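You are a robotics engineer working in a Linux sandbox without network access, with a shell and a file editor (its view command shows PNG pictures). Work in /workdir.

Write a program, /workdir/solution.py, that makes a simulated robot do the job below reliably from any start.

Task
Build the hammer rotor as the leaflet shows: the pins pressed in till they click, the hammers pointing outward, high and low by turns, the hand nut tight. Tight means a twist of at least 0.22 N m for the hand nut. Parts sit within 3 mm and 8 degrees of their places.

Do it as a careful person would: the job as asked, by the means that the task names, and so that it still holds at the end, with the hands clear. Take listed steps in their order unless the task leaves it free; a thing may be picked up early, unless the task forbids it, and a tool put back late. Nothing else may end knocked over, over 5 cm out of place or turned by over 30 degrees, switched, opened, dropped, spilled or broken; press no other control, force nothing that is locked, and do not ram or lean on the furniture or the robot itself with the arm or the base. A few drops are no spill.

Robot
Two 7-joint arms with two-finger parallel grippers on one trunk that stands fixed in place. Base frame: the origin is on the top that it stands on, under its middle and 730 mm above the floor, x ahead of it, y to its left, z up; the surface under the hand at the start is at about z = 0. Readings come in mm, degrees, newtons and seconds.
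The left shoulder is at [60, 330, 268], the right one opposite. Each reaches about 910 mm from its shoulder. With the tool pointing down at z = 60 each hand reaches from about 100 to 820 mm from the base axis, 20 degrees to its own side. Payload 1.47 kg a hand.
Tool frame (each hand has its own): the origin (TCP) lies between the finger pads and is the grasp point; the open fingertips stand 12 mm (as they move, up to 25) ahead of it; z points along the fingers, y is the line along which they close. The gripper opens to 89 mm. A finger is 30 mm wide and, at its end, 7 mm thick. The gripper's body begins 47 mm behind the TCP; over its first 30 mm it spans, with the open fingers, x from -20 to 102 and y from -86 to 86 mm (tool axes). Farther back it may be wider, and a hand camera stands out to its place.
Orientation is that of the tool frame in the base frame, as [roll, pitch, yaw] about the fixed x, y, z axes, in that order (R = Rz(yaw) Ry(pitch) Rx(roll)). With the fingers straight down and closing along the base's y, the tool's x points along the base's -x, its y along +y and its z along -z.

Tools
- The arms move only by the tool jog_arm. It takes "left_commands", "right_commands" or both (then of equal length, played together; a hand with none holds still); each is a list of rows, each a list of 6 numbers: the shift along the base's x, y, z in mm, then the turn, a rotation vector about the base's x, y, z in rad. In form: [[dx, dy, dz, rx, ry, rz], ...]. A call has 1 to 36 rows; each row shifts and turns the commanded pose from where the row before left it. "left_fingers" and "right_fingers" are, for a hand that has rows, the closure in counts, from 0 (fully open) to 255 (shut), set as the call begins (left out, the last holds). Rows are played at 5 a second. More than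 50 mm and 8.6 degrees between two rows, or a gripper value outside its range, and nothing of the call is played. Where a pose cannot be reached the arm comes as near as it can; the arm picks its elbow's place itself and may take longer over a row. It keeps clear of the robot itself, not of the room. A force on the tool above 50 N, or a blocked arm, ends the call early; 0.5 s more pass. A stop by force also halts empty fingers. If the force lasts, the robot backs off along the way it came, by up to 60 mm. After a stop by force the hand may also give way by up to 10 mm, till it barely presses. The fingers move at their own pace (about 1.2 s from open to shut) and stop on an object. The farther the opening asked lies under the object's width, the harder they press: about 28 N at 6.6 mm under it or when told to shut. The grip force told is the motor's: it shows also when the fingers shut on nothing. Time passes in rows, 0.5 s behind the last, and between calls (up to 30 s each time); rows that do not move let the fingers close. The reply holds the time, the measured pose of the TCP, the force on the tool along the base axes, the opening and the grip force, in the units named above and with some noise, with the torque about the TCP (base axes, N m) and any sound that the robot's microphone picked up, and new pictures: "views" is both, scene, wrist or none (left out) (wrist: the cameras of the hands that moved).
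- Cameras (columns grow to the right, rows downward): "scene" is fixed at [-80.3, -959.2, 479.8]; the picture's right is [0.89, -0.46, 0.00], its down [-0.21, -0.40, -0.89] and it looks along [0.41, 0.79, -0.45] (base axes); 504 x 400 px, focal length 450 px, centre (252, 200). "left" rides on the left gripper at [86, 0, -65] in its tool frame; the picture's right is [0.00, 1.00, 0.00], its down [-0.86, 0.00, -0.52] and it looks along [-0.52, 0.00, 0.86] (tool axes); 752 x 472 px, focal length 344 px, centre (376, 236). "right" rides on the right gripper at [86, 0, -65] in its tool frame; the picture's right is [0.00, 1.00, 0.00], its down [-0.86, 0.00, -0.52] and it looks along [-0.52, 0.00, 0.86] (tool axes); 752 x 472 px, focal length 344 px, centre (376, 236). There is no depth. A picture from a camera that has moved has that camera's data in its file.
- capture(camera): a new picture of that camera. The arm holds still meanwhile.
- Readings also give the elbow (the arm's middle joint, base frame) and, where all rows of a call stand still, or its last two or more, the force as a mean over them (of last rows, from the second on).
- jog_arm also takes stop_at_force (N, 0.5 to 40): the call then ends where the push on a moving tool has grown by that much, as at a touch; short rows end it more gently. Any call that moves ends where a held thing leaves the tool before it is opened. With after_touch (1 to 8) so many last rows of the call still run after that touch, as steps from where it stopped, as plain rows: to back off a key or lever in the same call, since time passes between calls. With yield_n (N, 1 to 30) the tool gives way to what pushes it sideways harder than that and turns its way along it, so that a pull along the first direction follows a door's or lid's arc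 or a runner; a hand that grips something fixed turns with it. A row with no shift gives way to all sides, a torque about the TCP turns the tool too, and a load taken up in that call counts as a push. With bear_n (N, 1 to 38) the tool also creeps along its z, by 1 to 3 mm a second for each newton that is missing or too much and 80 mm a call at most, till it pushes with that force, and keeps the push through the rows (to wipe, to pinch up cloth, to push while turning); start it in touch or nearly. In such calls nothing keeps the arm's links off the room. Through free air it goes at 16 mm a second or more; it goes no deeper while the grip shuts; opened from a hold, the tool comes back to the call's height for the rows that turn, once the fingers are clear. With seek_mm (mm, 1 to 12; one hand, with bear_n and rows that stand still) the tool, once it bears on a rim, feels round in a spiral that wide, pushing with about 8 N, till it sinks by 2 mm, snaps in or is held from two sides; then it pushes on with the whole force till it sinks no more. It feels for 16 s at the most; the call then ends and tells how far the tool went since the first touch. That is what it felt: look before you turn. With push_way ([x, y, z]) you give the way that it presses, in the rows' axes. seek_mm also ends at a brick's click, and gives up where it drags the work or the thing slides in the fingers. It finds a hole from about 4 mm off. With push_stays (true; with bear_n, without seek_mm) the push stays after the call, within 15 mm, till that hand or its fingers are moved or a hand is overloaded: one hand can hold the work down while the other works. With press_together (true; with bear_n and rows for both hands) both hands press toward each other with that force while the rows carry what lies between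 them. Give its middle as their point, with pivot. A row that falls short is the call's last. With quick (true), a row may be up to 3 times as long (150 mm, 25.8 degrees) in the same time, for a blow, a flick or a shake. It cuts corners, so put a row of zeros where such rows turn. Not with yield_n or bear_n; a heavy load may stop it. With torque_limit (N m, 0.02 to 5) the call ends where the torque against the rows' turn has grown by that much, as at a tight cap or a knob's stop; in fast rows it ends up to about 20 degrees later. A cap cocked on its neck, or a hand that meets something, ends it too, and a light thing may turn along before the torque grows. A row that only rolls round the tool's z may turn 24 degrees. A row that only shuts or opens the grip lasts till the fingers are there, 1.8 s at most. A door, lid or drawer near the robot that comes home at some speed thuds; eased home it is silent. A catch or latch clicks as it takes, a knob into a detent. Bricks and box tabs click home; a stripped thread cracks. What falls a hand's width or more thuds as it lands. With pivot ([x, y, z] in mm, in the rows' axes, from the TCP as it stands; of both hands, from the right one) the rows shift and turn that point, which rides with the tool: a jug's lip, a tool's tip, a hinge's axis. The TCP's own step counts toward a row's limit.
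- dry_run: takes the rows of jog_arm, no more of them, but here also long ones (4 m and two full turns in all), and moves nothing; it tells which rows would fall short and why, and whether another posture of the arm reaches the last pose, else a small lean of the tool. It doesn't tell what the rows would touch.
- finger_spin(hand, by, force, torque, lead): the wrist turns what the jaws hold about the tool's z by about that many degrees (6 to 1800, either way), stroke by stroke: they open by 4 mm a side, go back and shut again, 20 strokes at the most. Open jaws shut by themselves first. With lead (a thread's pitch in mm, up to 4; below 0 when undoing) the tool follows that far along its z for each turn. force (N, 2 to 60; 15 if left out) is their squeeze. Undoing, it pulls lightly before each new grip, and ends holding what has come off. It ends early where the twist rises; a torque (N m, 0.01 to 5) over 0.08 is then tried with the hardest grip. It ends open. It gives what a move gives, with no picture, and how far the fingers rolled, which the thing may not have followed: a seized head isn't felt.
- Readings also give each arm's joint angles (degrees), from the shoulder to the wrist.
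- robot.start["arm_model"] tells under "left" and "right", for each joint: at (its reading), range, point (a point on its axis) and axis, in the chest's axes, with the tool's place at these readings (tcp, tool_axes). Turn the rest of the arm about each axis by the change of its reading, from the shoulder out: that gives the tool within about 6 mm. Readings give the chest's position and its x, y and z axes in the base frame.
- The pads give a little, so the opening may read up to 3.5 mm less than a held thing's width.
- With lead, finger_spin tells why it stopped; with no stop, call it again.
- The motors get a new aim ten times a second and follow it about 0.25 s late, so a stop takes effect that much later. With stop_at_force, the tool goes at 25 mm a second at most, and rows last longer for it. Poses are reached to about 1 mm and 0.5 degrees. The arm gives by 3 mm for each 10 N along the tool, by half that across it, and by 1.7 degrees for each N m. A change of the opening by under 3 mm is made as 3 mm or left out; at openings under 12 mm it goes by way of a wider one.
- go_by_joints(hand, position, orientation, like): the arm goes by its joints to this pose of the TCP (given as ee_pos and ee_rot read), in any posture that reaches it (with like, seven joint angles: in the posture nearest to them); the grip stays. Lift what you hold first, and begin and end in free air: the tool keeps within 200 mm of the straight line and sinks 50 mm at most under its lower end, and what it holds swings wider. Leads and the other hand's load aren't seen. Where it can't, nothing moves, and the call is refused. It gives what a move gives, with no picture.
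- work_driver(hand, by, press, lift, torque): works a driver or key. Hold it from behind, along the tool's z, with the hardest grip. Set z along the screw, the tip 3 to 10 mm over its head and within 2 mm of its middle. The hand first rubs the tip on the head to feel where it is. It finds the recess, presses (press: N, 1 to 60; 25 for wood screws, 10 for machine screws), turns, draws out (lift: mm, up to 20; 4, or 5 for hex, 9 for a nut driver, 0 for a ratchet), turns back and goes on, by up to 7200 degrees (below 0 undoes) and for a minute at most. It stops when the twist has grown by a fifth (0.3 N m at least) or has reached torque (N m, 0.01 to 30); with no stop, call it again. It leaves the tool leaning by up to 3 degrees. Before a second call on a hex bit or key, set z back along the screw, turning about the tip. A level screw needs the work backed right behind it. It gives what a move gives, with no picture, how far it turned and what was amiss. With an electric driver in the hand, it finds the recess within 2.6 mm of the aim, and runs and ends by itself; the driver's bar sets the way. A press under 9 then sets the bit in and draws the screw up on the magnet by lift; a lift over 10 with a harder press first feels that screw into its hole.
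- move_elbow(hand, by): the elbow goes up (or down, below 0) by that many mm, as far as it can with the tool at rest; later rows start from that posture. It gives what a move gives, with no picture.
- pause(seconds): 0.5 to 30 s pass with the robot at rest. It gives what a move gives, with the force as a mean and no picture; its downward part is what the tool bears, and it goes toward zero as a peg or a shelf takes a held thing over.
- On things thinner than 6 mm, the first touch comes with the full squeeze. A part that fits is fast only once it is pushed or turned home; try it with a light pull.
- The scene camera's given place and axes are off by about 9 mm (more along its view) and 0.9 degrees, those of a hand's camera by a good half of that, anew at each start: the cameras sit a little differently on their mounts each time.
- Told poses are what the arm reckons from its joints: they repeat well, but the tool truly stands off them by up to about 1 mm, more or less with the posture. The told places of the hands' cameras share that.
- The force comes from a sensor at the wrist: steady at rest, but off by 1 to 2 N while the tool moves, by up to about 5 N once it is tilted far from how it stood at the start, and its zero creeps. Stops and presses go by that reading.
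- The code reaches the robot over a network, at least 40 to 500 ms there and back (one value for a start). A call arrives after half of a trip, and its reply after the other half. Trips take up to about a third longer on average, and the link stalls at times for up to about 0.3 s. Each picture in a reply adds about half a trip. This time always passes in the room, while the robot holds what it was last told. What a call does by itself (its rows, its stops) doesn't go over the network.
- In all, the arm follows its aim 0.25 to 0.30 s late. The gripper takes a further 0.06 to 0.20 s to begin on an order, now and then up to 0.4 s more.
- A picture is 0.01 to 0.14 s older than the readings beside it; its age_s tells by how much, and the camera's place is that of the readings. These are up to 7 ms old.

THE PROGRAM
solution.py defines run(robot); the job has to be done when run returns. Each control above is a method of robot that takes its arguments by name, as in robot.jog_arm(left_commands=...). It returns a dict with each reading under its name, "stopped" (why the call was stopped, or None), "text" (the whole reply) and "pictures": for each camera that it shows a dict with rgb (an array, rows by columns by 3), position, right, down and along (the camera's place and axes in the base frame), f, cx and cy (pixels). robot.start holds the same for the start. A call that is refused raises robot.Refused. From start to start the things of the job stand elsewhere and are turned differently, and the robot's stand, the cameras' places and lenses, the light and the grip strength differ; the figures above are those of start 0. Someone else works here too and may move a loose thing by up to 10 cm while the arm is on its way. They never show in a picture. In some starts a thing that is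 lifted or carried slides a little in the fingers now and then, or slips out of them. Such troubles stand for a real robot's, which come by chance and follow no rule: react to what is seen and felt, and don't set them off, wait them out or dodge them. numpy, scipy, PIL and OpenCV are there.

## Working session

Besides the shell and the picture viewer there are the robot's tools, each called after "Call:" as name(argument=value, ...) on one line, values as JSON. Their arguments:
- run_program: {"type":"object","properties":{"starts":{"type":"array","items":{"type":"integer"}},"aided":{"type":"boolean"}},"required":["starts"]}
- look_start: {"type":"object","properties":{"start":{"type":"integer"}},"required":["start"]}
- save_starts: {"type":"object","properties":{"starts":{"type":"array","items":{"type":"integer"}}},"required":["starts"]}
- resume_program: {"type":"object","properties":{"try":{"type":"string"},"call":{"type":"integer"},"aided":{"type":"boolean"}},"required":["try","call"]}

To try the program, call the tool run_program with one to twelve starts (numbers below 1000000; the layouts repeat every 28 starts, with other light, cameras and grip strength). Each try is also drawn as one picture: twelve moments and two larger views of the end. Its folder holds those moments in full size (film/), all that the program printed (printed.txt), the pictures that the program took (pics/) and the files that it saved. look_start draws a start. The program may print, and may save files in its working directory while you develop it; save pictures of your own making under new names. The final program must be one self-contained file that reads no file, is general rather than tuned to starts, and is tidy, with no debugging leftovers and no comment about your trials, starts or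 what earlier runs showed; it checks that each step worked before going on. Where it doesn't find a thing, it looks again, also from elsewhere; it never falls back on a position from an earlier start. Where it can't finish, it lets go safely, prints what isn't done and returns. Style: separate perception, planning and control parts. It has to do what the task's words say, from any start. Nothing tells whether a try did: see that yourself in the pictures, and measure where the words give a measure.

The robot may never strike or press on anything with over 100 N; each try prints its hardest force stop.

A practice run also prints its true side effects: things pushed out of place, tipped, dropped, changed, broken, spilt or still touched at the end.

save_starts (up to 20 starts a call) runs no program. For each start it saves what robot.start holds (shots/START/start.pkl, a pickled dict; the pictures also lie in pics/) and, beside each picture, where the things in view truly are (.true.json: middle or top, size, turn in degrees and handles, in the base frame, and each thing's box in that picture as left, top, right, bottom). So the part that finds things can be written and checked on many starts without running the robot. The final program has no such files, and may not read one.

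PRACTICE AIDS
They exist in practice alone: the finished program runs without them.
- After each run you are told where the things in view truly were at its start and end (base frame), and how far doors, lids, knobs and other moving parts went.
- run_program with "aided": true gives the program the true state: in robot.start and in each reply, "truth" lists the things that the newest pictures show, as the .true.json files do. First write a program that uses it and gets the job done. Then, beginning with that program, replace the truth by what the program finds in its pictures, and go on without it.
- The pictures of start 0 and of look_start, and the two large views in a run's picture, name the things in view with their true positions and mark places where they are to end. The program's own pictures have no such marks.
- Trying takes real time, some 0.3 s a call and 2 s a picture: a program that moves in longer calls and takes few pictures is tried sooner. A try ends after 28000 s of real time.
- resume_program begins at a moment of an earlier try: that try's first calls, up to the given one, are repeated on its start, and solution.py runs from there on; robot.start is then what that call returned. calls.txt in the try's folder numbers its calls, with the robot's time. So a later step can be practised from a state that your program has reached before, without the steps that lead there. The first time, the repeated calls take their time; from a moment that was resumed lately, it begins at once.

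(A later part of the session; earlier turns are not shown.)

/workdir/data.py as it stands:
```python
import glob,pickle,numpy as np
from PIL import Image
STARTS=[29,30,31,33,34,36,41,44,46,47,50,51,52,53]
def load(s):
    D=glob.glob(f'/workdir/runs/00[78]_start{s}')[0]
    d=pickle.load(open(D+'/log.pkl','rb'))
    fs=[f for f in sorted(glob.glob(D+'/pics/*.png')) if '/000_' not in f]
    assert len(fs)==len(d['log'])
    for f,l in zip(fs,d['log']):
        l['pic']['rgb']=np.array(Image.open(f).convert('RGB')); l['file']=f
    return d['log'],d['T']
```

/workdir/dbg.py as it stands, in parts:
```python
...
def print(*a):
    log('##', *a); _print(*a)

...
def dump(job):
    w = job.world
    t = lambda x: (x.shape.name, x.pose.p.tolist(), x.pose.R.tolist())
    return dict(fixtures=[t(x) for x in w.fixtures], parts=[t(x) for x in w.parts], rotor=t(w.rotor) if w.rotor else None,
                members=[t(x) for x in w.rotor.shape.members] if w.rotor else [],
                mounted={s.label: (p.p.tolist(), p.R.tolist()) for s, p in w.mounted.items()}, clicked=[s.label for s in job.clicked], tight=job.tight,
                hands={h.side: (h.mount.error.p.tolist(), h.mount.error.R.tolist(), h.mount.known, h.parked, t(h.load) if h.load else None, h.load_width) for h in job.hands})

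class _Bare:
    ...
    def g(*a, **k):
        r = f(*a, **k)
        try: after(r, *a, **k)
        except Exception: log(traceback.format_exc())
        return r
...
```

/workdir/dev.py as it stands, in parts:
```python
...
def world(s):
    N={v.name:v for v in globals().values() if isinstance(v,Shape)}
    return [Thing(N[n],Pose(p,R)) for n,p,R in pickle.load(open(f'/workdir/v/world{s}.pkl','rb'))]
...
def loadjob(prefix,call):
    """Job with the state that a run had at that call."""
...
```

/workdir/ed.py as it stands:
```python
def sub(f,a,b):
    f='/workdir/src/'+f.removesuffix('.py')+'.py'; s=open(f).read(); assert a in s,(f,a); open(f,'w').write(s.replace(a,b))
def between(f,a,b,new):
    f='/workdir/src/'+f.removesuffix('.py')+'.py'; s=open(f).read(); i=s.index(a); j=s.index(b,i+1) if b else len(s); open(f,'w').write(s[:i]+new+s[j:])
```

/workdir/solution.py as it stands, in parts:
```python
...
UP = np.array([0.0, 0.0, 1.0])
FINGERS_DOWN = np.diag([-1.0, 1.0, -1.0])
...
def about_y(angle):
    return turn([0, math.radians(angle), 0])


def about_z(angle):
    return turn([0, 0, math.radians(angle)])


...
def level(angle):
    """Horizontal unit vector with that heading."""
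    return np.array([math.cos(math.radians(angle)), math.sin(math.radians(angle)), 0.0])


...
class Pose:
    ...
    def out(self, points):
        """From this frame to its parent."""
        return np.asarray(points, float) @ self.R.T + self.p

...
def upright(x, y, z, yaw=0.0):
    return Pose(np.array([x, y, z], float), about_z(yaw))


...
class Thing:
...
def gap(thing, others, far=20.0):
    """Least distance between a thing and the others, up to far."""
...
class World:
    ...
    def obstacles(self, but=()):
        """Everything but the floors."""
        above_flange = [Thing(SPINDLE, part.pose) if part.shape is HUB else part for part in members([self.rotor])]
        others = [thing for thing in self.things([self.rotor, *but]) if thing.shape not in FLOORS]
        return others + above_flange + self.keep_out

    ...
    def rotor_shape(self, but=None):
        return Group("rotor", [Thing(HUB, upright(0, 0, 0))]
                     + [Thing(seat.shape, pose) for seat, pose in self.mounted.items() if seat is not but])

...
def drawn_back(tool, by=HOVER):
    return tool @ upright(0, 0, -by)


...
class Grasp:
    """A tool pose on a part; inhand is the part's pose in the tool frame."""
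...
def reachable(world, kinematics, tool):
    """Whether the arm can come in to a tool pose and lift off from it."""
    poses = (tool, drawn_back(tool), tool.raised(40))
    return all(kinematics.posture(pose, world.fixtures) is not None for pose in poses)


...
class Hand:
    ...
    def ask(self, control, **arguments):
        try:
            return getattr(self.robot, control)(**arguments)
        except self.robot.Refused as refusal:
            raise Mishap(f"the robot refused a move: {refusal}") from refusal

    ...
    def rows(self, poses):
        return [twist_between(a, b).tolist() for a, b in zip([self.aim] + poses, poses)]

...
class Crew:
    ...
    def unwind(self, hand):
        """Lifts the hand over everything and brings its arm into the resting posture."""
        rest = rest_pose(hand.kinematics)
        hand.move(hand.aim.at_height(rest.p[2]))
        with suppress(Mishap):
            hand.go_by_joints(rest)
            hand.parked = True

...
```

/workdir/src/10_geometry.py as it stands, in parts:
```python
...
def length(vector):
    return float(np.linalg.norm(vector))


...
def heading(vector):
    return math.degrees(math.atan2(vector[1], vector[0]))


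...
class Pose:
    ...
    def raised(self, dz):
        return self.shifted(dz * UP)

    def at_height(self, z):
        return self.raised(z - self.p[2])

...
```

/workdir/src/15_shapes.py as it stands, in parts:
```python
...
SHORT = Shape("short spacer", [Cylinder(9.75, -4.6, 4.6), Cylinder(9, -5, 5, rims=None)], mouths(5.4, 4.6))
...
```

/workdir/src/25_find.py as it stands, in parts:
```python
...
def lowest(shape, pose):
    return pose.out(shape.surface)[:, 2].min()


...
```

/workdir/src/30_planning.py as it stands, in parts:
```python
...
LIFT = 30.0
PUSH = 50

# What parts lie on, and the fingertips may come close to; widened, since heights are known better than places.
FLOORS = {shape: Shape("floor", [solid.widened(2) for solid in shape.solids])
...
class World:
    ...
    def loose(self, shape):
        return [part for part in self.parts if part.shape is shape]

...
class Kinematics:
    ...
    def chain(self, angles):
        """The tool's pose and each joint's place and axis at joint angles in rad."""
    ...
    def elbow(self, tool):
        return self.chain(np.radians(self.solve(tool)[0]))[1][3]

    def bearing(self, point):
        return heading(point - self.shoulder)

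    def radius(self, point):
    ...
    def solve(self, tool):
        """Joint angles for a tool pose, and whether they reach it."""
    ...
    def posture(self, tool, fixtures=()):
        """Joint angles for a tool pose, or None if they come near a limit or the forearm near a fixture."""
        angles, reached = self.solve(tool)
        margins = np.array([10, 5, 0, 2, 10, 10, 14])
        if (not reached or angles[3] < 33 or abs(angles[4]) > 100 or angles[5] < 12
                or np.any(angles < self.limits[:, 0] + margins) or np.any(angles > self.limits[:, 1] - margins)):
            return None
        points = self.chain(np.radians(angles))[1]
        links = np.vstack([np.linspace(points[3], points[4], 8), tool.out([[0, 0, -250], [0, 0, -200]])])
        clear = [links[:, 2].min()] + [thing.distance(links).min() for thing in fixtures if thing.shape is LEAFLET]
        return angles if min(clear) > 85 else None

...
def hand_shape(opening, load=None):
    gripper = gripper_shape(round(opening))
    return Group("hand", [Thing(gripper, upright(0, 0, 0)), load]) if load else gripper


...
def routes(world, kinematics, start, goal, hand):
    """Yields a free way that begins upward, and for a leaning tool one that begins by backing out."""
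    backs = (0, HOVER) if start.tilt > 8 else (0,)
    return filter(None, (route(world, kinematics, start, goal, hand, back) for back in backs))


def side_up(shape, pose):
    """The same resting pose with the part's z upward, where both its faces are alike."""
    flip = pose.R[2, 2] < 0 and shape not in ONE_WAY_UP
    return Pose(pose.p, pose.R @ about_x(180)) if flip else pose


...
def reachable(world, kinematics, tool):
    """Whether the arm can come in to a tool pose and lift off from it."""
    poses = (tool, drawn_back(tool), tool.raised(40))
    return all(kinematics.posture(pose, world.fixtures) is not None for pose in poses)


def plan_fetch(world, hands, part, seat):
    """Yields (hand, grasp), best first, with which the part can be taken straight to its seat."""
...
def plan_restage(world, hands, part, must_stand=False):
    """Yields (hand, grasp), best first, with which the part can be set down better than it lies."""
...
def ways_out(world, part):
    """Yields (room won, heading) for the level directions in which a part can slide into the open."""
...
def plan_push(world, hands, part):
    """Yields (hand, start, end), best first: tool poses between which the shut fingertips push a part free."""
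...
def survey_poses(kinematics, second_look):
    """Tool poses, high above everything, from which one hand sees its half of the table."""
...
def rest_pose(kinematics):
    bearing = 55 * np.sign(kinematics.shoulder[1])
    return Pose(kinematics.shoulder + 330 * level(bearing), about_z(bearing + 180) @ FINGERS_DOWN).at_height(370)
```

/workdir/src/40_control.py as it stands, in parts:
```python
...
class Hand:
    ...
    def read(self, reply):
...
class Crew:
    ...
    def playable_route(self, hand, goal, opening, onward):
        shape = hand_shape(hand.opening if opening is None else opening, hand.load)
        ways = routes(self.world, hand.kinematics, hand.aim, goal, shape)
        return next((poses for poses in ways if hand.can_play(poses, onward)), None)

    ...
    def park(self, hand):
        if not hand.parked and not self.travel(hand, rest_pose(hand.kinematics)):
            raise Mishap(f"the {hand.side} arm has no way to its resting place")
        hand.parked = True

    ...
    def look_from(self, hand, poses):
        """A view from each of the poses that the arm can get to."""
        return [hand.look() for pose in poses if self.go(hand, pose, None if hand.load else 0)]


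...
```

```bash
cd /workdir && cat > t72.py <<'E'
from dev import *
job=loadjob('051_start376',1); w=job.world; seat=job.seats[15]; print(seat.label,seat.shape.name)
P=[Pose(*p) for p in pickle.load(open('v/p376.pkl','rb'))]
part=w.loose(SHORT)[0]
d=lambda h,t: f"{h.side[0]} p{t.p.round().tolist()} tilt{t.tilt:.0f} z->{heading(t.R[:,2]):.0f} x->{heading(t.R[:,0]):.0f}"
for pose in P[1:]:
    part.pose=pose; t=time.time()
    print(pose.p.round(),round(pose.tilt),round(heading(side_up(SHORT,pose).R[:,2])))
    f=list(itertools.islice(plan_fetch(w,job.hands,part,seat),30)); print('  fetch',len(f),[d(h,g.tool) for h,g in f[:3]])
    f=list(itertools.islice(plan_restage(w,job.hands,part),10)); print('  restage',len(f),[d(h,g.tool) for h,g in f[:3]])
    print('  ways',[(round(r),b) for r,b in ways_out(w,part)])
    f=list(itertools.islice(plan_push(w,job.hands,part),4)); print('  push',[d(h,s)+f' way {heading(e.p-s.p):.0f} len {length(e.p-s.p):.0f}' for h,s,e in f],round(time.time()-t))
E
python3 t72.py; sed -n 578,600p runs/051_start376/calls.txt | tr '\n' ';'; sed -n 60,87p src/15_shapes.py
```

```text
upper spacer 3 short spacer
[209. 359.  10.] 41 -180
  fetch 0 []
  restage 7 ['l p[212.0, 359.0, 34.0] tilt35 z->-180 x->0', 'r p[207.0, 359.0, 34.0] tilt5 z->0 x->0', 'r p[197.0, 359.0, 34.0] tilt0 z->0 x->0']
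  ways [(0, 45), (0, 60), (0, 75), (0, 90), (0, 105), (0, 120), (0, 135), (-2, 150), (0, 240), (0, 255), (0, 270)]
  push ['r p[233.0, 346.0, 34.0] tilt0 z->0 x->60 way 150 len 40', 'r p[230.0, 338.0, 34.0] tilt0 z->0 x->-45 way 135 len 50', 'r p[230.0, 338.0, 34.0] tilt0 z->0 x->135 way 135 len 50', 'r p[231.0, 343.0, 34.0] tilt0 z->0 x->60 way 150 len 35'] 8
[144. 310.   5.] 0 25
  fetch 0 []
  restage 0 []
  ways [(34, 0), (34, 15), (34, 30), (34, 45), (25, 60), (15, 75), (12, 255), (23, 270), (32, 285), (34, 300), (34, 315), (34, 330), (34, 345)]
  push ['r p[148.0, 283.0, 31.0] tilt35 z->150 x->-30 way 60 len 55', 'l p[148.0, 283.0, 31.0] tilt35 z->150 x->-30 way 60 len 55', 'l p[156.0, 344.0, 27.0] tilt45 z->-165 x->105 way -75 len 55', 'l p[156.0, 344.0, 27.0] tilt45 z->-165 x->-75 way -75 len 55'] 33
[148. 332.   5.] 0 171
  fetch 0 []
  restage 1 ['r p[159.0, 332.0, 29.0] tilt10 z->180 x->-0']
  ways [(32, 0), (32, 15), (32, 30), (32, 45), (32, 60), (25, 75), (15, 90), (12, 270), (23, 285), (32, 300), (32, 315), (32, 330), (32, 345)]
  push ['r p[156.0, 309.0, 31.0] tilt25 z->165 x->-15 way 75 len 55', 'r p[156.0, 309.0, 33.0] tilt25 z->165 x->-15 way 75 len 55', 'r p[159.0, 308.0, 31.0] tilt35 z->165 x->-15 way 75 len 55', 'l p[159.0, 308.0, 31.0] tilt35 z->165 x->-15 way 75 len 55'] 32
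[146. 345.   5.] 0 -3
  fetch 0 []
  restage 0 []
  ways [(34, 0), (34, 15), (34, 30), (34, 45), (34, 60), (30, 75), (21, 90), (10, 105), (6, 270), (17, 285), (27, 300), (34, 315), (34, 330), (34, 345)]
  push ['r p[155.0, 311.0, 27.0] tilt45 z->165 x->-105 way 75 len 55', 'l p[155.0, 311.0, 27.0] tilt45 z->165 x->-105 way 75 len 55', 'r p[155.0, 311.0, 27.0] tilt45 z->165 x->75 way 75 len 55', 'l p[155.0, 311.0, 27.0] tilt45 z->165 x->75 way 75 len 55'] 32
[145. 345.   5.] 0 -29
  fetch 0 []
  restage 0 []
  ways [(34, 0), (34, 15), (34, 30), (34, 45), (34, 60), (30, 75), (21, 90), (10, 105), (6, 270), (17, 285), (27, 300), (34, 315), (34, 330), (34, 345)]
  push ['r p[155.0, 311.0, 27.0] tilt45 z->165 x->-105 way 75 len 55', 'l p[155.0, 311.0, 27.0] tilt45 z->165 x->-105 way 75 len 55', 'r p[155.0, 311.0, 27.0] tilt45 z->165 x->75 way 75 len 55', 'l p[155.0, 311.0, 27.0] tilt45 z->165 x->75 way 75 len 55'] 34
[140. 357.   5.] 0 -180
  fetch 0 []
  restage 0 []
  ways [(36, 0), (36, 15), (36, 30), (36, 45), (36, 60), (35, 75), (27, 90), (17, 105), (11, 285), (22, 300), (31, 315), (36, 330), (36, 345)]
  push ['l p[133.0, 393.0, 24.0] tilt45 z->-135 x->135 way -45 len 55', 'l p[133.0, 393.0, 24.0] tilt45 z->-135 x->-45 way -45 len 55', 'l p[133.0, 393.0, 27.0] tilt45 z->-135 x->135 way -45 len 55', 'l p[133.0, 393.0, 27.0] tilt45 z->-135 x->-45 way -45 len 55'] 32
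[158. 325.   5.] 0 155
  fetch 0 []
  restage 10 ['r p[153.0, 325.0, 30.0] tilt15 z->180 x->-0', 'l p[159.0, 325.0, 31.0] tilt30 z->180 x->-0', 'r p[155.0, 325.0, 31.0] tilt20 z->180 x->-0']
  ways [(22, 30), (22, 45), (22, 60), (21, 75), (10, 90), (14, 270), (22, 285), (22, 300), (22, 315), (22, 330)]
  push ['r p[157.0, 302.0, 31.0] tilt25 z->150 x->-30 way 60 len 55', 'r p[157.0, 302.0, 33.0] tilt25 z->150 x->-30 way 60 len 55', 'r p[163.0, 302.0, 31.0] tilt25 z->165 x->-15 way 75 len 55', 'r p[163.0, 302.0, 33.0] tilt25 z->165 x->-15 way 75 len 55'] 20
[177. 368.   5.] 0 -152
  fetch 20 ['r p[177.0, 368.0, 27.0] tilt0 z->28 x->26', 'r p[177.0, 368.0, 27.0] tilt0 z->28 x->11', 'r p[177.0, 368.0, 28.0] tilt0 z->28 x->26']
  restage 10 ['r p[177.0, 368.0, 27.0] tilt0 z->0 x->-0', 'r p[177.0, 368.0, 27.0] tilt0 z->0 x->15', 'r p[177.0, 368.0, 27.0] tilt0 z->0 x->30']
  ways [(0, 30), (0, 45), (0, 60), (0, 75), (0, 90), (0, 105), (0, 120), (-3, 270), (0, 285), (0, 300)]
  push ['r p[176.0, 345.0, 31.0] tilt25 z->150 x->-30 way 60 len 55', 'l p[182.0, 345.0, 31.0] tilt25 z->165 x->-15 way 75 len 55', 'l p[188.0, 347.0, 31.0] tilt25 z->180 x->-0 way 90 len 55', 'r p[177.0, 337.0, 27.0] tilt25 z->90 x->-0 way 90 len 55'] 16
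578 1124.1 s jog_arm;579 1128.5 s jog_arm;580 1129.9 s jog_arm;581 1131.4 s jog_arm;582 1131.7 s dry_run;583 1135.3 s jog_arm;584 1136.1 s jog_arm;585 1138.7 s jog_arm;586 1140.5 s jog_arm;587 1141.3 s jog_arm;588 1142.2 s jog_arm;589 1143.7 s jog_arm;590 1144.6 s jog_arm;591 1145.4 s jog_arm;592 1148.0 s jog_arm;593 1149.3 s jog_arm;594 1150.7 s jog_arm;595 1151.6 s jog_arm;596 1152.8 s dry_run;597 1155.4 s jog_arm;598 1157.3 s go_by_joints;599 1157.5 s dry_run;600 1160.2 s dry_run;
def fingertip(opening):
    """How far the fingertips stand ahead of the TCP at that opening."""
    return float(np.interp(opening, [0, 8, 19, 33, 47, 68, 89], [24.6, 25.0, 25.2, 24.7, 23.3, 19.4, 12.6]))


def finger_shape(opening, margin=0.0):
    tip, inner = fingertip(opening), opening / 2
    solids = []
    for side in (1, -1):
        for half_width, thickness, back, front in ((PAD_HALF_WIDTH, 7, tip - 60, tip), (11, 15, tip - 75, tip - 8)):
            y0, y1 = sorted((side * inner, side * (inner + thickness)))
            solids.append(Block(np.array([-half_width, y0, back]) - margin, np.array([half_width, y1, front]) + margin))
    return Shape("fingers", solids)


@cache
def gripper_shape(opening):
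    """Fingers, knuckles, body, camera and its bracket, in the tool frame."""
    knuckle, root, inner = 54 + 0.4 * opening, fingertip(opening) - 40, opening / 2
    spans = ((inner, inner + 22, root - 14, root), (min(inner, 10), knuckle, -90, root - 14))
    links = [Block((-16, min(side * near, side * far), back), (16, max(side * near, side * far), front))
             for near, far, back, front in spans for side in (1, -1)]
    return Shape("gripper", finger_shape(opening).solids + links + [
        Block((-29, -56, -80), (29, 56, -47)), Block((-39, -56, -200), (39, 56, -80)),
        Block((68, -17, -95), (110, 17, -52)), Block((29, -7, -130), (85, 7, -80))])
```

```bash
cd /workdir && cat mk.py; cat p10.py; cat > t73.py <<'E'
from dev import *
job=loadjob('051_start376',1); w=job.world; seat=job.seats[15]
P=[Pose(*p) for p in pickle.load(open('v/p376.pkl','rb'))]
part=w.loose(SHORT)[0]; out=[]
d=lambda h,t: f"{h.side[0]} p{t.p.round().tolist()} tilt{t.tilt:.0f} z->{heading(t.R[:,2]):.0f} x->{heading(t.R[:,0]):.0f}"
for pose in [P[1],P[3],P[7]]:
    part.pose=pose; print(pose.p.round())
    for h,g in itertools.islice(plan_restage(w,job.hands,part),14):
        r=next(routes(w,h.kinematics,h.aim,g.hover,hand_shape(g.opening)),None)
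        print('  ',d(h,g.tool),'route',bool(r),h.kinematics.solve(g.tool)[0].round())
E
python3 t73.py; grep -n "def rest_pose" -A6 src/30_planning.py; ls p*.py e*.py
```

```text
"""mk.py final | mk.py exp.py [run_folder call]  -> solution.py"""
import sys,glob,pickle
s=''.join(open(f).read() for f in sorted(glob.glob('/workdir/src/*.py')))
if sys.argv[1]!='final':
    st=arm=None; off=0
    if len(sys.argv)>2:
        R=pickle.load(open(glob.glob(f'/workdir/runs/{sys.argv[2]}*')[0]+'/rec.pkl','rb')); off=int(sys.argv[3])
        r=[r for r in R['rec'] if r['n']<=off][-1]; st=r['state']; print('state',r['n'],r['tag']); arm=R['start']['arm_model']
        s=s.replace('robot.start["arm_model"]','ARM_MODEL')
    s+=open('/workdir/dbg.py').read()+'\nSTATE = %r\nARM_MODEL = %r\nOFFSET = %d\n'%(st,arm,off)+open(sys.argv[1]).read()
open('/workdir/solution.py','w').write(s); compile(s,'s','exec')
def main(job):
    try:
        seat = next(s for s in job.seats if s not in job.world.mounted)
        job.persist(seat.label, job.fill, seat)
        print('done', seat.label)
    except Mishap as m:
        print(m)
[209. 359.  10.]
   l p[212.0, 359.0, 34.0] tilt35 z->-180 x->0 route True [ -6.  -5.   0. 162.  -4.  58.  -3.]
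   r p[207.0, 359.0, 34.0] tilt5 z->0 x->0 route True [79. 62.  0. 54. -6. 63. 82.]
   r p[197.0, 359.0, 34.0] tilt0 z->0 x->0 route True [79. 62.  0. 53. -0. 65. 79.]
   r p[216.0, 359.0, 35.0] tilt5 z->0 x->0 route True [79. 62.  0. 53. -5. 64. 81.]
   r p[218.0, 359.0, 35.0] tilt0 z->0 x->0 route True [77. 64.  0. 50. -0. 66. 77.]
   r p[199.0, 359.0, 35.0] tilt5 z->-180 x->0 route True [77. 64.  0. 49.  5. 68. 75.]
   r p[202.0, 359.0, 36.0] tilt10 z->-180 x->0 route False [75. 67.  0. 44. 10. 72. 72.]
[148. 332.   5.]
   r p[159.0, 332.0, 29.0] tilt10 z->180 x->-0 route True [79. 55.  0. 67. 11. 60. 73.]
[158. 325.   5.]
   r p[153.0, 325.0, 30.0] tilt15 z->180 x->-0 route True [77. 54.  0. 68. 17. 62. 69.]
   l p[159.0, 325.0, 31.0] tilt30 z->180 x->-0 route True [  1. -22.   0. 176.   1.  55.   1.]
   r p[155.0, 325.0, 31.0] tilt20 z->180 x->-0 route True [76. 56.  0. 65. 21. 65. 65.]
   l p[161.0, 325.0, 31.0] tilt35 z->180 x->-0 route True [  1. -14.   0. 172.   1.  57.   1.]
   r p[157.0, 325.0, 31.0] tilt25 z->180 x->-0 route True [74. 59.  0. 62. 26. 69. 63.]
   r p[159.0, 325.0, 31.0] tilt30 z->180 x->-0 route True [72. 61.  0. 58. 30. 73. 60.]
   r p[161.0, 324.0, 30.0] tilt15 z->150 x->-30 route True [77. 48.  0. 81. 20. 48. 95.]
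   r p[167.0, 320.0, 29.0] tilt10 z->150 x->-30 route True [ 78.  48.   0.  80.  13.  49. 100.]
   l p[162.0, 325.0, 31.0] tilt30 z->180 x->-0 route True [  1. -21.   0. 176.   1.  55.   1.]
   r p[168.0, 323.0, 29.0] tilt10 z->165 x->-15 route True [78. 51.  0. 75. 12. 54. 85.]
   r p[162.0, 324.0, 30.0] tilt15 z->165 x->-15 route True [77. 51.  0. 75. 18. 55. 81.]
   r p[169.0, 325.0, 29.0] tilt10 z->180 x->-0 route True [78. 54.  0. 69. 11. 60. 72.]
   r p[162.0, 325.0, 30.0] tilt15 z->180 x->-0 route True [77. 55.  0. 67. 17. 62. 68.]
   r p[168.0, 328.0, 29.0] tilt10 z->-165 x->15 route True [78. 57.  0. 63. 10. 65. 58.]
668:def rest_pose(kinematics):
669-    bearing = 55 * np.sign(kinematics.shoulder[1])
670-    return Pose(kinematics.shoulder + 330 * level(bearing), about_z(bearing + 180) @ FINGERS_DOWN).at_height(370)
671-
e.py
e1.py
e2.py
e20.py
e22.py
e3.py
e30.py
e31.py
e32.py
e33.py
e34.py
e35.py
e4.py
e5.py
ed.py
elb.py
endviews.py
entry.py
p1.py
p10.py
p2.py
p3.py
p4.py
p5.py
p6.py
p7.py
p8.py
p9.py
pic.py
pinlift.py
pins.py
```

```bash
cd /workdir && cat > p11.py <<'E'
def main(job):
    import pickle
    w = job.world
    for h in job.hands: job.crew.unwind(h)
    w.rotor = Thing(w.rotor_shape(), upright(600, 0, 0))
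    rng = np.random.default_rng(1); out = []
    def probe(h, tool, tag):
        g = Grasp(tool, tool, 19.5, 0, 30)
        r = next(routes(w, h.kinematics, h.aim, g.hover, hand_shape(30)), None)
        if not r: return
        on = g.in_and_out
        sparse = r[::-(len(r) // (35 - len(on)) + 1)][::-1] + list(on)
        text = h.ask("dry_run", **{f"{h.side}_commands": h.rows(sparse)})["text"]
        out.append(dict(tag=tag, side=h.side, poses=[(p.p, p.R) for p in sparse], text=text))
        return text
    R, L = job.hands
    for h, p, tilt in ((L, (212, 359, 34), 35), (R, (207, 359, 34), -5), (R, (197, 359, 34), 0), (R, (218, 359, 35), 0), (R, (159, 332, 29), 10),
                       (R, (153, 325, 30), 15), (L, (159, 325, 31), 30), (R, (159, 325, 31), 30), (L, (170, 325, 25), 50)):
        tool = Pose(np.array(p, float), about_y(tilt) @ about_z(180) @ FINGERS_DOWN)
        print(h.side, p, tilt, str(probe(h, tool, 'named'))[:330])
    for _ in range(6000):
        if len(out) > 420: break
        h = job.hands[rng.integers(2)]
        centre = np.array([(60, 330, 0), (60, 330, 0), (0, 0, 0)][rng.integers(3)], float)
        b = rng.uniform(-110, 110); p = centre + rng.uniform(80, 200) * level(b)
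        Rm = about_z(b + rng.normal(0, 35)) @ about_y(rng.uniform(-15, 55) * (rng.random() < .8)) @ about_z(rng.choice([0, 90, 180, 180, 270])) @ FINGERS_DOWN
        tool = Pose(p + 8 * UP - 25 * Rm[:, 2], Rm)
        if reachable(w, h.kinematics, tool) and all(gap(Thing(hand_shape(30), drawn_back(tool, k)), w.obstacles(), 5) > 2 for k in (0, 25, 70)):
            probe(h, tool, 'random')
    pickle.dump(out, open('dry.pkl', 'wb'))
    print(len(out), sum('fall short' in o['text'] for o in out))
E
python3 mk.py p11.py
```

```text
(no output)
```

Call:
run_program(starts=[376], aided=true)

```text
start 376: the program ran to its end; ended at 121 s after 425 calls; force stops 0; side effects: none; picture: runs/053_start376/film.png
truly, at the start (base frame, mm): rotor hub middle [409.0, -74.0, 53.0], turned -96.0 degrees; short spacer middle [219.0, 318.0, 13.0], turned 36.0 degrees; long spacer middle [411.0, 207.0, 23.0], turned 80.0 degrees; long spacer middle [512.0, 301.0, 23.0], turned -1.0 degrees; short spacer middle [277.0, 156.0, 13.0], turned 131.0 degrees; short spacer middle [288.0, 297.0, 13.0], turned 67.0 degrees; long spacer middle [482.0, 401.0, 10.0], turned 179.0 degrees; long spacer middle [513.0, 167.0, 23.0], turned 38.0 degrees; short spacer middle [209.0, 360.0, 10.0], turned 117.0 degrees; rotor disc middle [393.0, -236.0, 20.0], turned -101.0 degrees; rotor washer middle [363.0, -420.0, 17.0], turned -78.0 degrees; hammer pin middle [450.0, 334.0, 43.0], turned -90.0 degrees; hammer pin middle [450.0, 278.0, 43.0], turned -90.0 degrees; hammer pin middle [450.0, 222.0, 43.0], turned -90.0 degrees; hammer pin middle [450.0, 166.0, 43.0], turned -90.0 degrees; hand nut middle [429.0, -452.0, 16.0], turned 10.0 degrees
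truly, at the end (base frame, mm): rotor hub middle [409.0, -74.0, 53.0], turned -96.0 degrees; short spacer middle [219.0, 318.0, 13.0], turned 36.0 degrees; mill hammer middle [224.0, -292.0, 19.0], turned 12.0 degrees; long spacer middle [411.0, 207.0, 23.0], turned 80.0 degrees; long spacer middle [512.0, 301.0, 23.0], turned -1.0 degrees; mill hammer middle [236.0, -347.0, 19.0], turned 9.0 degrees; short spacer middle [277.0, 156.0, 13.0], turned 131.0 degrees; short spacer middle [288.0, 297.0, 13.0], turned 67.0 degrees; mill hammer middle [247.0, -402.0, 19.0], turned 10.0 degrees; long spacer middle [482.0, 401.0, 10.0], turned 179.0 degrees; long spacer middle [513.0, 167.0, 23.0], turned 38.0 degrees; mill hammer middle [258.0, -457.0, 19.0], turned 14.0 degrees; short spacer middle [209.0, 360.0, 10.0], turned 117.0 degrees; rotor disc middle [393.0, -236.0, 20.0], turned -101.0 degrees; rotor washer middle [363.0, -420.0, 17.0], turned -78.0 degrees; hammer pin middle [450.0, 334.0, 43.0], turned -90.0 degrees
left (212, 359, 34) 35 every row is in reach
right (207, 359, 34) -5 right hand would fall short: row 20, 21, 22, 23, 24, 25, 26, 27, 28, 29, 30 (row 20: the arm would meet the other arm; short by 6.0 mm and 0.0 degrees; no clear posture reaches the last pose from here)
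right (197, 359, 34) 0 right hand would fall short: row 20, 21, 22, 23, 24, 25, 26, 27, 28, 29, 30 (row 20: the arm would meet the other arm; short by 4.0 mm and 0.0 degrees; no clear posture reaches the last pose from here)
right (218, 359, 35) 0 right hand would fall short: row 21, 22, 23, 24, 25, 26, 27, 28, 29, 30 (row 21: the arm would meet the other arm; short by 23.0 mm and 1.0 degrees; another posture of the arm reaches the last pose)
right (159, 332, 29) 10 right hand would fall short: row 20, 21, 22, 23, 24, 25, 26, 27, 28, 29 (row 20: the arm would meet the other arm; short by 17.0 mm and 1.0 degrees; no clear posture reaches the last pose from here)
right (153, 325, 30) 15 right hand would fall short: row 20, 21, 22, 23, 24, 25, 26, 27, 28, 29, 30 (row 20: the arm would meet the other arm; short by 4.0 mm and 0.0 degrees; no clear posture reaches the last pose from here)
left (159, 325, 31) 30 every row is in reach
right (159, 325, 31) 30 every row is in reach
left (170, 325, 25) 50 every row is in reach
421 99
```

```bash
cd /workdir && cp solution_050.txt solution.py; python3 - <<'E'
L=[l.split() for l in open('runs/051_start376/calls.txt')]
s=''
prev=0
for n,t,_,c in L[594:]:
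    dt=float(t)-prev; prev=float(t)
    k={'jog_arm':'j','dry_run':'d','go_by_joints':'G','move_elbow':'E'}[c]
    s+= (f'\n{n} [{dt:.0f}s]' if k=='d' and dt>2 else '')+k
print(s.replace('djj','.'))
E
python3 - <<'E'
import pickle,re,collections
D=pickle.load(open('/workdir/runs/053_start376/dry.pkl','rb'))
C=collections.Counter()
for o in D:
    m=re.search(r'\(row \d+: ([^;]*);',o['text']); p=o['poses'][-4][0]
    C[(o['side'],'foot' if p[1]>190 else 'trunk',m and m.group(1))]+=1
for k,v in sorted(C.items(),key=str): print(k,v)
E
```

```text
jdjGd
600 [3s].jjj......
624 [12s].E.......djE........
676 [30s]djE.jjj......
703 [12s]........dj.E.......
754 [27s]djd
757 [16s]dd.jjj......
783 [12s].E.......dj.E.......
835 [30s]dj.jjj......
861 [11s]........dj.E.......
912 [30s]dj.jjj...E...
939 [11s].E.......dj.E.......
991 [30s].jjj......
1015 [10s].E.......dj.E.......
1067 [30s]ddjGdd
1073 [5s]dd
1075 [5s]dd
1077 [2s].jjj......
1101 [11s]........dj.E.......
1152 [10s]djdd
1156 [9s].jjj.jj.jjjdjdj
('left', 'foot', "the arm would meet the robot's body") 14
('left', 'foot', None) 112
('left', 'trunk', 'the arm would meet the other arm') 13
('left', 'trunk', None) 84
('right', 'foot', "the arm would meet the robot's body") 1
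('right', 'foot', 'the arm would meet the other arm') 38
('right', 'foot', None) 41
('right', 'trunk', "the arm would meet the robot's body") 3
('right', 'trunk', 'the arm would meet the other arm') 30
('right', 'trunk', None) 85
```

```bash
cd /workdir && cat > t74.py <<'E'
from dev import *
import re
job=loadjob('051_start376',1); w=job.world; H={h.side:h for h in job.hands}
D=pickle.load(open('runs/053_start376/dry.pkl','rb')); rows=[]
for o in D:
    m=re.search(r'\(row (\d+): ([^;]*);',o['text']); P=[Pose(*p) for p in o['poses']]; tool=P[-4]; h=H[o['side']]
    other=H['left' if h.side=='right' else 'right'].kinematics
    def dist(t):
        pts=h.kinematics.chain(np.radians(h.kinematics.solve(t)[0]))[1]
        links=np.vstack([np.linspace(pts[3],pts[4],8),t.out([[0,0,-250],[0,0,-200]])])
        return np.linalg.norm((links-other.shoulder)[:,:2],axis=1).min()
    rows.append((min(dist(tool),dist(drawn_back(tool))),h.side[0],'foot' if tool.p[1]>190 else 'trunk',m and m.group(2)[-9:],m and int(m.group(1))-len(P),tool))
rows.sort(key=lambda r:r[0])
for lo in range(60,300,10):
    R=[r for r in rows if lo<=r[0]<lo+10]
    print(lo,{k:(sum(r[3]=='other arm' for r in R if r[1]==k),sum(r[3] is None for r in R if r[1]==k)) for k in 'rl'})
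print('far refused',[(round(r[0]),r[1],r[4],r[5].p.round().tolist(),round(r[5].tilt)) for r in rows if r[0]>200 and r[3]=='other arm'])
print('body',[(r[1],r[4],round(length((r[5].p-[60,330,0])[:2])),round(r[5].tilt),round(gap(Thing(hand_shape(30),r[5]),w.keep_out+w.body,40))) for r in rows if r[3] and 'body' in r[3]])
E
python3 t74.py
```

```text
60 {'r': (0, 0), 'l': (0, 0)}
70 {'r': (0, 0), 'l': (0, 0)}
80 {'r': (0, 0), 'l': (0, 0)}
90 {'r': (0, 0), 'l': (0, 0)}
100 {'r': (0, 0), 'l': (0, 0)}
110 {'r': (3, 0), 'l': (0, 0)}
120 {'r': (6, 0), 'l': (0, 0)}
130 {'r': (4, 0), 'l': (0, 0)}
140 {'r': (6, 0), 'l': (2, 0)}
150 {'r': (9, 0), 'l': (1, 0)}
160 {'r': (12, 0), 'l': (1, 0)}
170 {'r': (10, 0), 'l': (1, 0)}
180 {'r': (4, 2), 'l': (1, 1)}
190 {'r': (5, 8), 'l': (5, 2)}
200 {'r': (1, 8), 'l': (0, 3)}
210 {'r': (5, 13), 'l': (2, 4)}
220 {'r': (1, 4), 'l': (0, 1)}
230 {'r': (2, 8), 'l': (0, 3)}
240 {'r': (0, 2), 'l': (0, 1)}
250 {'r': (0, 4), 'l': (0, 1)}
260 {'r': (0, 4), 'l': (0, 2)}
270 {'r': (0, 6), 'l': (0, 0)}
280 {'r': (0, 6), 'l': (0, 2)}
290 {'r': (0, 3), 'l': (0, 2)}
far refused [(207, 'r', -10, [198.0, 356.0, 31.0], 23), (210, 'r', -11, [22.0, 217.0, 28.0], 37), (210, 'r', -7, [177.0, 240.0, 32.0], 19), (210, 'r', -7, [233.0, 310.0, 32.0], 13), (212, 'l', -11, [-6.0, -120.0, 31.0], 25), (213, 'l', -10, [-49.0, -147.0, 33.0], 0), (216, 'r', -12, [-31.0, 161.0, 30.0], 30), (218, 'r', -6, [-60.0, 173.0, 33.0], 7), (226, 'r', -7, [150.0, 155.0, 29.0], 31), (232, 'r', -7, [186.0, 253.0, 30.0], 27), (233, 'r', -12, [-28.0, 192.0, 29.0], 34)]
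body [('r', -6, 242, 15, 39), ('r', -3, 116, 49, 9), ('r', -3, 251, 52, 2), ('l', -3, 110, 42, 2), ('r', -3, 516, 13, 35), ('l', -3, 126, 26, 6), ('l', -3, 123, 38, 17), ('l', -3, 117, 31, 4), ('l', -3, 124, 24, 3), ('l', -3, 116, 42, 9), ('l', -3, 128, 29, 13), ('l', -3, 121, 37, 6), ('l', -3, 124, 42, 3), ('l', -3, 123, 25, 3), ('l', -3, 112, 31, 8), ('l', -3, 113, 34, 9), ('l', -3, 127, 26, 9), ('l', -3, 114, 43, 10)]
```

```bash
cd /workdir && PYTHONPATH=. python3 - <<'E'
from ed import *
sub('30_planning.py','''        points = self.chain(np.radians(angles))[1]
        links = np.vstack([np.linspace(points[3], points[4], 8), tool.out([[0, 0, -250], [0, 0, -200]])])
        clear =''','''        links = self.forearm(angles)
        clear =''')
sub('30_planning.py','''    def bearing(self, point):
        return heading(point - self.shoulder)
''','''    def forearm(self, angles):
        """Points along the forearm and the wrist at those joint angles."""
        tool, points, _ = self.chain(np.radians(angles))
        return np.vstack([np.linspace(points[3], points[4], 8), tool.out([[0, 0, -250], [0, 0, -200]])])

    def bearing(self, point):
        return heading(point - self.shoulder)
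''')
sub('30_planning.py','''    """Whether the arm can come in to a tool pose and lift off from it."""
    poses = (tool, drawn_back(tool), tool.raised(40))
    return all(kinematics.posture(pose, world.fixtures) is not None for pose in poses)
''','''    """Whether the arm can come in to a tool pose and lift off from it, clear of the other arm."""
    other_shoulder = kinematics.shoulder[:2] * [1, -1]
    postures = (kinematics.posture(pose, world.fixtures) for pose in (tool, drawn_back(tool), tool.raised(40)))
    return all(angles is not None
               and np.linalg.norm(kinematics.forearm(angles)[:, :2] - other_shoulder, axis=1).min() > ARMS_APART
               for angles in postures)
''')
sub('30_planning.py','''PUSH = 50
''','''PUSH = 50
ARMS_APART = 178
''')
E
cat > t75.py <<'E'
from dev import *
job=loadjob('051_start376',1); w=job.world; seat=job.seats[15]
part=w.loose(SHORT)[0]; rng=np.random.default_rng(0); n=0
d=lambda h,t: f"{h.side[0]}{t.tilt:.0f}"
for y in (280,310,330,360):
  for k in range(6):
    tilt=rng.uniform(24,44); x=215.4-6.2+rng.normal(0,.8)+(41-tilt)*.1
    part.pose=Pose(np.array([x,y,0]),about_z(180+rng.normal(0,4))@about_y(tilt)); part.pose=part.pose.raised(-lowest(SHORT,part.pose))
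    t=time.time()
    f=list(itertools.islice(plan_fetch(w,job.hands,part,seat),3)); r=list(itertools.islice(plan_restage(w,job.hands,part),4))
    print(part.pose.p.round(1),round(tilt),[d(h,g.tool) for h,g in f],[d(h,g.tool) for h,g in r],round(time.time()-t)); n+=not(f or r)
print('none',n)
E
python3 t75.py
```

```text
[209.5 280.    9.5] 37 [] [] 1
[210.4 280.    8.2] 24 [] [] 0
[210.4 280.    9.4] 36 [] [] 1
[208.5 280.    9.9] 43 [] ['l25', 'l30', 'r25', 'r25'] 1
[209.  280.    9.8] 41 [] ['r45', 'r50'] 1
[210.1 280.    8.6] 28 [] ['r45'] 1
[211.1 310.    8.8] 30 [] [] 0
[210.1 310.    8.5] 26 [] [] 0
[209.7 310.    9.4] 36 [] [] 0
[208.6 310.   10. ] 44 [] ['l25', 'l30', 'r25', 'l35'] 1
[209.4 310.    9.6] 38 [] ['l35'] 1
[209.6 310.    9.6] 38 [] [] 0
[209.8 330.    9.2] 34 [] [] 0
[209.2 330.    8.9] 31 [] [] 0
[210.3 330.    9.4] 36 [] [] 0
[210.3 330.    9.9] 42 [] [] 0
[211.8 330.    8.4] 26 [] [] 0
[210.4 330.    8.7] 29 [] [] 0
[210.5 360.    8.9] 31 [] [] 0
[208.4 360.    9.7] 40 [] [] 0
[209.2 360.    9. ] 32 [] [] 0
[210.  360.    9.4] 36 [] [] 0
[211.6 360.    8.6] 28 [] [] 0
[210.7 360.    8.4] 26 [] [] 0
none 19
```

```bash
cd /workdir && cp src_bak13/30_planning.py src/30_planning.py && python3 - <<'E'
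import glob,json,numpy as np
seen={}
for f in glob.glob('shots/*/pics/*.true.json'):
    s=int(f.split('/')[1])
    for t in json.load(open(f))['things']:
        if t['name']=='short spacer': seen[(s,tuple(t['centre']))]=t
print(len({s for s,_ in seen}),'starts',len(seen))
for (s,c),t in sorted(seen.items(),key=lambda k:(k[0][0]%28,k[0][0])):
    r=np.hypot(c[0]-60,c[1]-330)
    if r<165 and (t['tilt']>5 or r<125): print(s%28,s,c,t['tilt'],round(r),end=' | ')
E
python3 t75.py
```

```text
39 starts 140
1 1 (203.0, 338.0, 10.0) 90 143 | 3 3 (209.0, 324.0, 10.0) 37 149 | 3 339 (209.0, 324.0, 10.0) 37 149 | 6 6 (166.0, 388.0, 5.0) 0 121 | 6 342 (166.0, 388.0, 5.0) 0 121 | 7 7 (184.0, 318.0, 13.0) 0 125 | 7 371 (184.0, 318.0, 13.0) 0 125 | 12 12 (209.0, 360.0, 10.0) 38 152 | 12 376 (209.0, 360.0, 10.0) 38 152 | 18 18 (209.0, 319.0, 10.0) 39 149 | 18 354 (209.0, 319.0, 10.0) 39 149 | 19 19 (172.0, 284.0, 13.0) 0 121 | [209.5 280.    9.5] 37 [] ['r5', 'r5', 'r0', 'r0'] 2
[210.4 280.    8.2] 24 [] [] 1
[210.4 280.    9.4] 36 [] ['r5', 'r5', 'r5', 'r0'] 2
[208.5 280.    9.9] 43 [] ['r0', 'r5', 'l25', 'l30'] 1
[209.  280.    9.8] 41 [] ['r5', 'r5', 'r5', 'r0'] 2
[210.1 280.    8.6] 28 [] ['r45'] 2
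[211.1 310.    8.8] 30 [] [] 1
[210.1 310.    8.5] 26 [] [] 1
[209.7 310.    9.4] 36 [] ['r5', 'r5', 'r5', 'r0'] 2
[208.6 310.   10. ] 44 [] ['r5', 'l25', 'l30', 'r25'] 1
[209.4 310.    9.6] 38 [] ['l35', 'r5', 'r0', 'r5'] 2
[209.6 310.    9.6] 38 [] ['r5', 'r5'] 2
[209.8 330.    9.2] 34 [] ['r5', 'r5', 'r0', 'r0'] 2
[209.2 330.    8.9] 31 [] ['r5', 'r5'] 2
[210.3 330.    9.4] 36 [] ['r5', 'r5', 'r0', 'r0'] 2
[210.3 330.    9.9] 42 [] ['r5', 'r5', 'r0', 'r0'] 2
[211.8 330.    8.4] 26 [] [] 1
[210.4 330.    8.7] 29 [] ['r5'] 1
[210.5 360.    8.9] 31 [] ['r5', 'r5'] 2
[208.4 360.    9.7] 40 [] ['r0', 'r5', 'r0', 'r5'] 2
[209.2 360.    9. ] 32 [] ['r5', 'r5', 'r5'] 2
[210.  360.    9.4] 36 [] ['r5', 'r5', 'r0', 'r0'] 2
[211.6 360.    8.6] 28 [] [] 1
[210.7 360.    8.4] 26 [] [] 1
none 6
```

```bash
cd /workdir && cat > p12.py <<'E'
def main(job):
    w = job.world
    for h in job.hands: job.crew.unwind(h)
    w.rotor = Thing(w.rotor_shape(), upright(600, 0, 0))
    R, L = job.hands
    def ok(h, p, tilt):
        tool = Pose(np.array(p, float), about_y(tilt) @ about_z(180) @ FINGERS_DOWN)
        g = Grasp(tool, tool, 19.5, 0, 30)
        return job.crew.playable_route(h, g.hover, 30, g.in_and_out) is not None
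    def least(h, y, tilt):
        lo, hi = 140, 268
        while hi - lo > 4:
            m = (lo + hi) // 2
            lo, hi = (lo, m) if ok(h, (m, y, 34), tilt) else (m, hi)
        return hi
    def report(tag, parked, h, s=1):
        print(tag, parked.angles.round().astype(int).tolist(), 'elbow', parked.elbow.round().astype(int).tolist(), [least(h, s * y, t) for y, t in ((290, 0), (325, 0), (360, 0), (325, -5), (325, 15))])
    def to(h, goal, dj):
        like = h.kinematics.solve(goal)[0]; like[0] += dj; like[2] -= dj
        h.read(h.ask("go_by_joints", hand=h.side, position=goal.p.tolist(), orientation=Rotation.from_matrix(goal.R).as_euler("xyz", degrees=True).tolist(), like=like.tolist()))
        h.aim = goal
    report('unwound', L, R)
    job.crew.look_from(L, survey_poses(L.kinematics, False)); job.crew.park(L)
    report('after survey', L, R)
    print('left own', ok(L, (159, 325, 31), 30), ok(L, (161, 325, 31), 35), ok(L, (212, 359, 34), 35))
    job.crew.unwind(L)
    for dj in (-40, 30, 60, 90):
        with suppress(Mishap):
            to(L, rest_pose(L.kinematics), dj); report(f'dj {dj}', L, R)
    job.crew.unwind(L)
    for b, r in ((55, 430), (70, 330), (70, 400), (85, 330), (85, 390), (100, 330)):
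        with suppress(Mishap):
            to(L, Pose(L.kinematics.shoulder + r * level(b), about_z(b + 180) @ FINGERS_DOWN).at_height(370), 0); report(f'b {b} r {r}', L, R)
    job.crew.unwind(L)
    report('right unwound', R, L, -1)
    for b, r in ((-70, 400), (-85, 330), (-85, 390)):
        with suppress(Mishap):
            to(R, Pose(R.kinematics.shoulder + r * level(b), about_z(b + 180) @ FINGERS_DOWN).at_height(370), 0); report(f'right b {b} r {r}', R, L, -1)
E
python3 mk.py p12.py
```

```text
(no output)
```

Call:
run_program(starts=[376], aided=true)

```text
start 376: the program ran to its end; ended at 203 s after 401 calls; force stops 0; side effects: none; picture: runs/054_start376/film.png
truly, at the start (base frame, mm): rotor hub middle [409.0, -74.0, 53.0], turned -96.0 degrees; short spacer middle [219.0, 318.0, 13.0], turned 36.0 degrees; long spacer middle [411.0, 207.0, 23.0], turned 80.0 degrees; long spacer middle [512.0, 301.0, 23.0], turned -1.0 degrees; short spacer middle [277.0, 156.0, 13.0], turned 131.0 degrees; short spacer middle [288.0, 297.0, 13.0], turned 67.0 degrees; long spacer middle [482.0, 401.0, 10.0], turned 179.0 degrees; long spacer middle [513.0, 167.0, 23.0], turned 38.0 degrees; short spacer middle [209.0, 360.0, 10.0], turned 117.0 degrees; rotor disc middle [393.0, -236.0, 20.0], turned -101.0 degrees; rotor washer middle [363.0, -420.0, 17.0], turned -78.0 degrees; hammer pin middle [450.0, 334.0, 43.0], turned -90.0 degrees; hammer pin middle [450.0, 278.0, 43.0], turned -90.0 degrees; hammer pin middle [450.0, 222.0, 43.0], turned -90.0 degrees; hammer pin middle [450.0, 166.0, 43.0], turned -90.0 degrees; hand nut middle [429.0, -452.0, 16.0], turned 10.0 degrees
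truly, at the end (base frame, mm): rotor hub middle [409.0, -74.0, 53.0], turned -96.0 degrees; short spacer middle [219.0, 318.0, 13.0], turned 36.0 degrees; mill hammer middle [224.0, -292.0, 19.0], turned 12.0 degrees; long spacer middle [411.0, 207.0, 23.0], turned 80.0 degrees; long spacer middle [512.0, 301.0, 23.0], turned -1.0 degrees; mill hammer middle [236.0, -347.0, 19.0], turned 9.0 degrees; short spacer middle [277.0, 156.0, 13.0], turned 131.0 degrees; short spacer middle [288.0, 297.0, 13.0], turned 67.0 degrees; mill hammer middle [247.0, -402.0, 19.0], turned 10.0 degrees; long spacer middle [482.0, 401.0, 10.0], turned 179.0 degrees; long spacer middle [513.0, 167.0, 23.0], turned 38.0 degrees; mill hammer middle [258.0, -457.0, 19.0], turned 14.0 degrees; short spacer middle [209.0, 360.0, 10.0], turned 117.0 degrees; rotor disc middle [393.0, -236.0, 20.0], turned -101.0 degrees; rotor washer middle [363.0, -420.0, 17.0], turned -78.0 degrees; hammer pin middle [450.0, 334.0, 43.0], turned -90.0 degrees
unwound [-55, -28, 0, 120, 0, 88, 0] elbow [7, 255, 551] [240, 240, 268, 260, 200]
after survey [23, -52, -44, 117, -34, 103, 38] elbow [-118, 446, 477] [184, 192, 192, 212, 168]
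left own False False True
dj -40 [-86, -31, 22, 120, 11, 90, -12] elbow [73, 220, 544] [256, 256, 268, 268, 212]
dj 30 [-27, -30, -20, 120, -10, 89, 11] elbow [-41, 298, 546] [208, 208, 268, 224, 168]
dj 60 [-1, -38, -36, 119, -21, 94, 23] elbow [-88, 359, 525] [184, 192, 188, 204, 168]
dj 90 [24, -53, -44, 117, -35, 104, 39] elbow [-118, 450, 475] [184, 196, 192, 212, 168]
b 55 r 430 [-55, -9, 0, 103, 0, 86, 0] elbow [64, 335, 566] [240, 240, 268, 256, 196]
b 70 r 330 [-67, -28, -2, 120, -1, 88, 1] elbow [23, 247, 551] [248, 248, 268, 264, 208]
b 70 r 400 [-67, -15, -3, 109, -1, 86, 1] elbow [48, 309, 565] [248, 248, 268, 264, 208]
b 85 r 330 [-82, -28, -2, 120, -1, 88, 1] elbow [46, 240, 551] [256, 256, 268, 268, 212]
b 85 r 390 [-81, -17, -3, 111, -1, 86, 1] elbow [52, 297, 564] [256, 256, 268, 268, 212]
b 100 r 330 [-101, -28, 1, 120, 0, 88, 0] elbow [79, 240, 551] [248, 256, 268, 268, 212]
right unwound [-55, -28, 0, 120, 0, 88, 0] elbow [9, -256, 552] [240, 240, 268, 256, 196]
right b -70 r 400 [-67, -15, -2, 109, -1, 86, 1] elbow [49, -309, 565] [248, 248, 268, 264, 204]
right b -85 r 330 [-82, -28, -2, 120, -1, 88, 1] elbow [45, -239, 551] [256, 256, 268, 268, 212]
right b -85 r 390 [-81, -16, -3, 111, -1, 86, 1] elbow [52, -298, 564] [256, 256, 268, 268, 212]
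```

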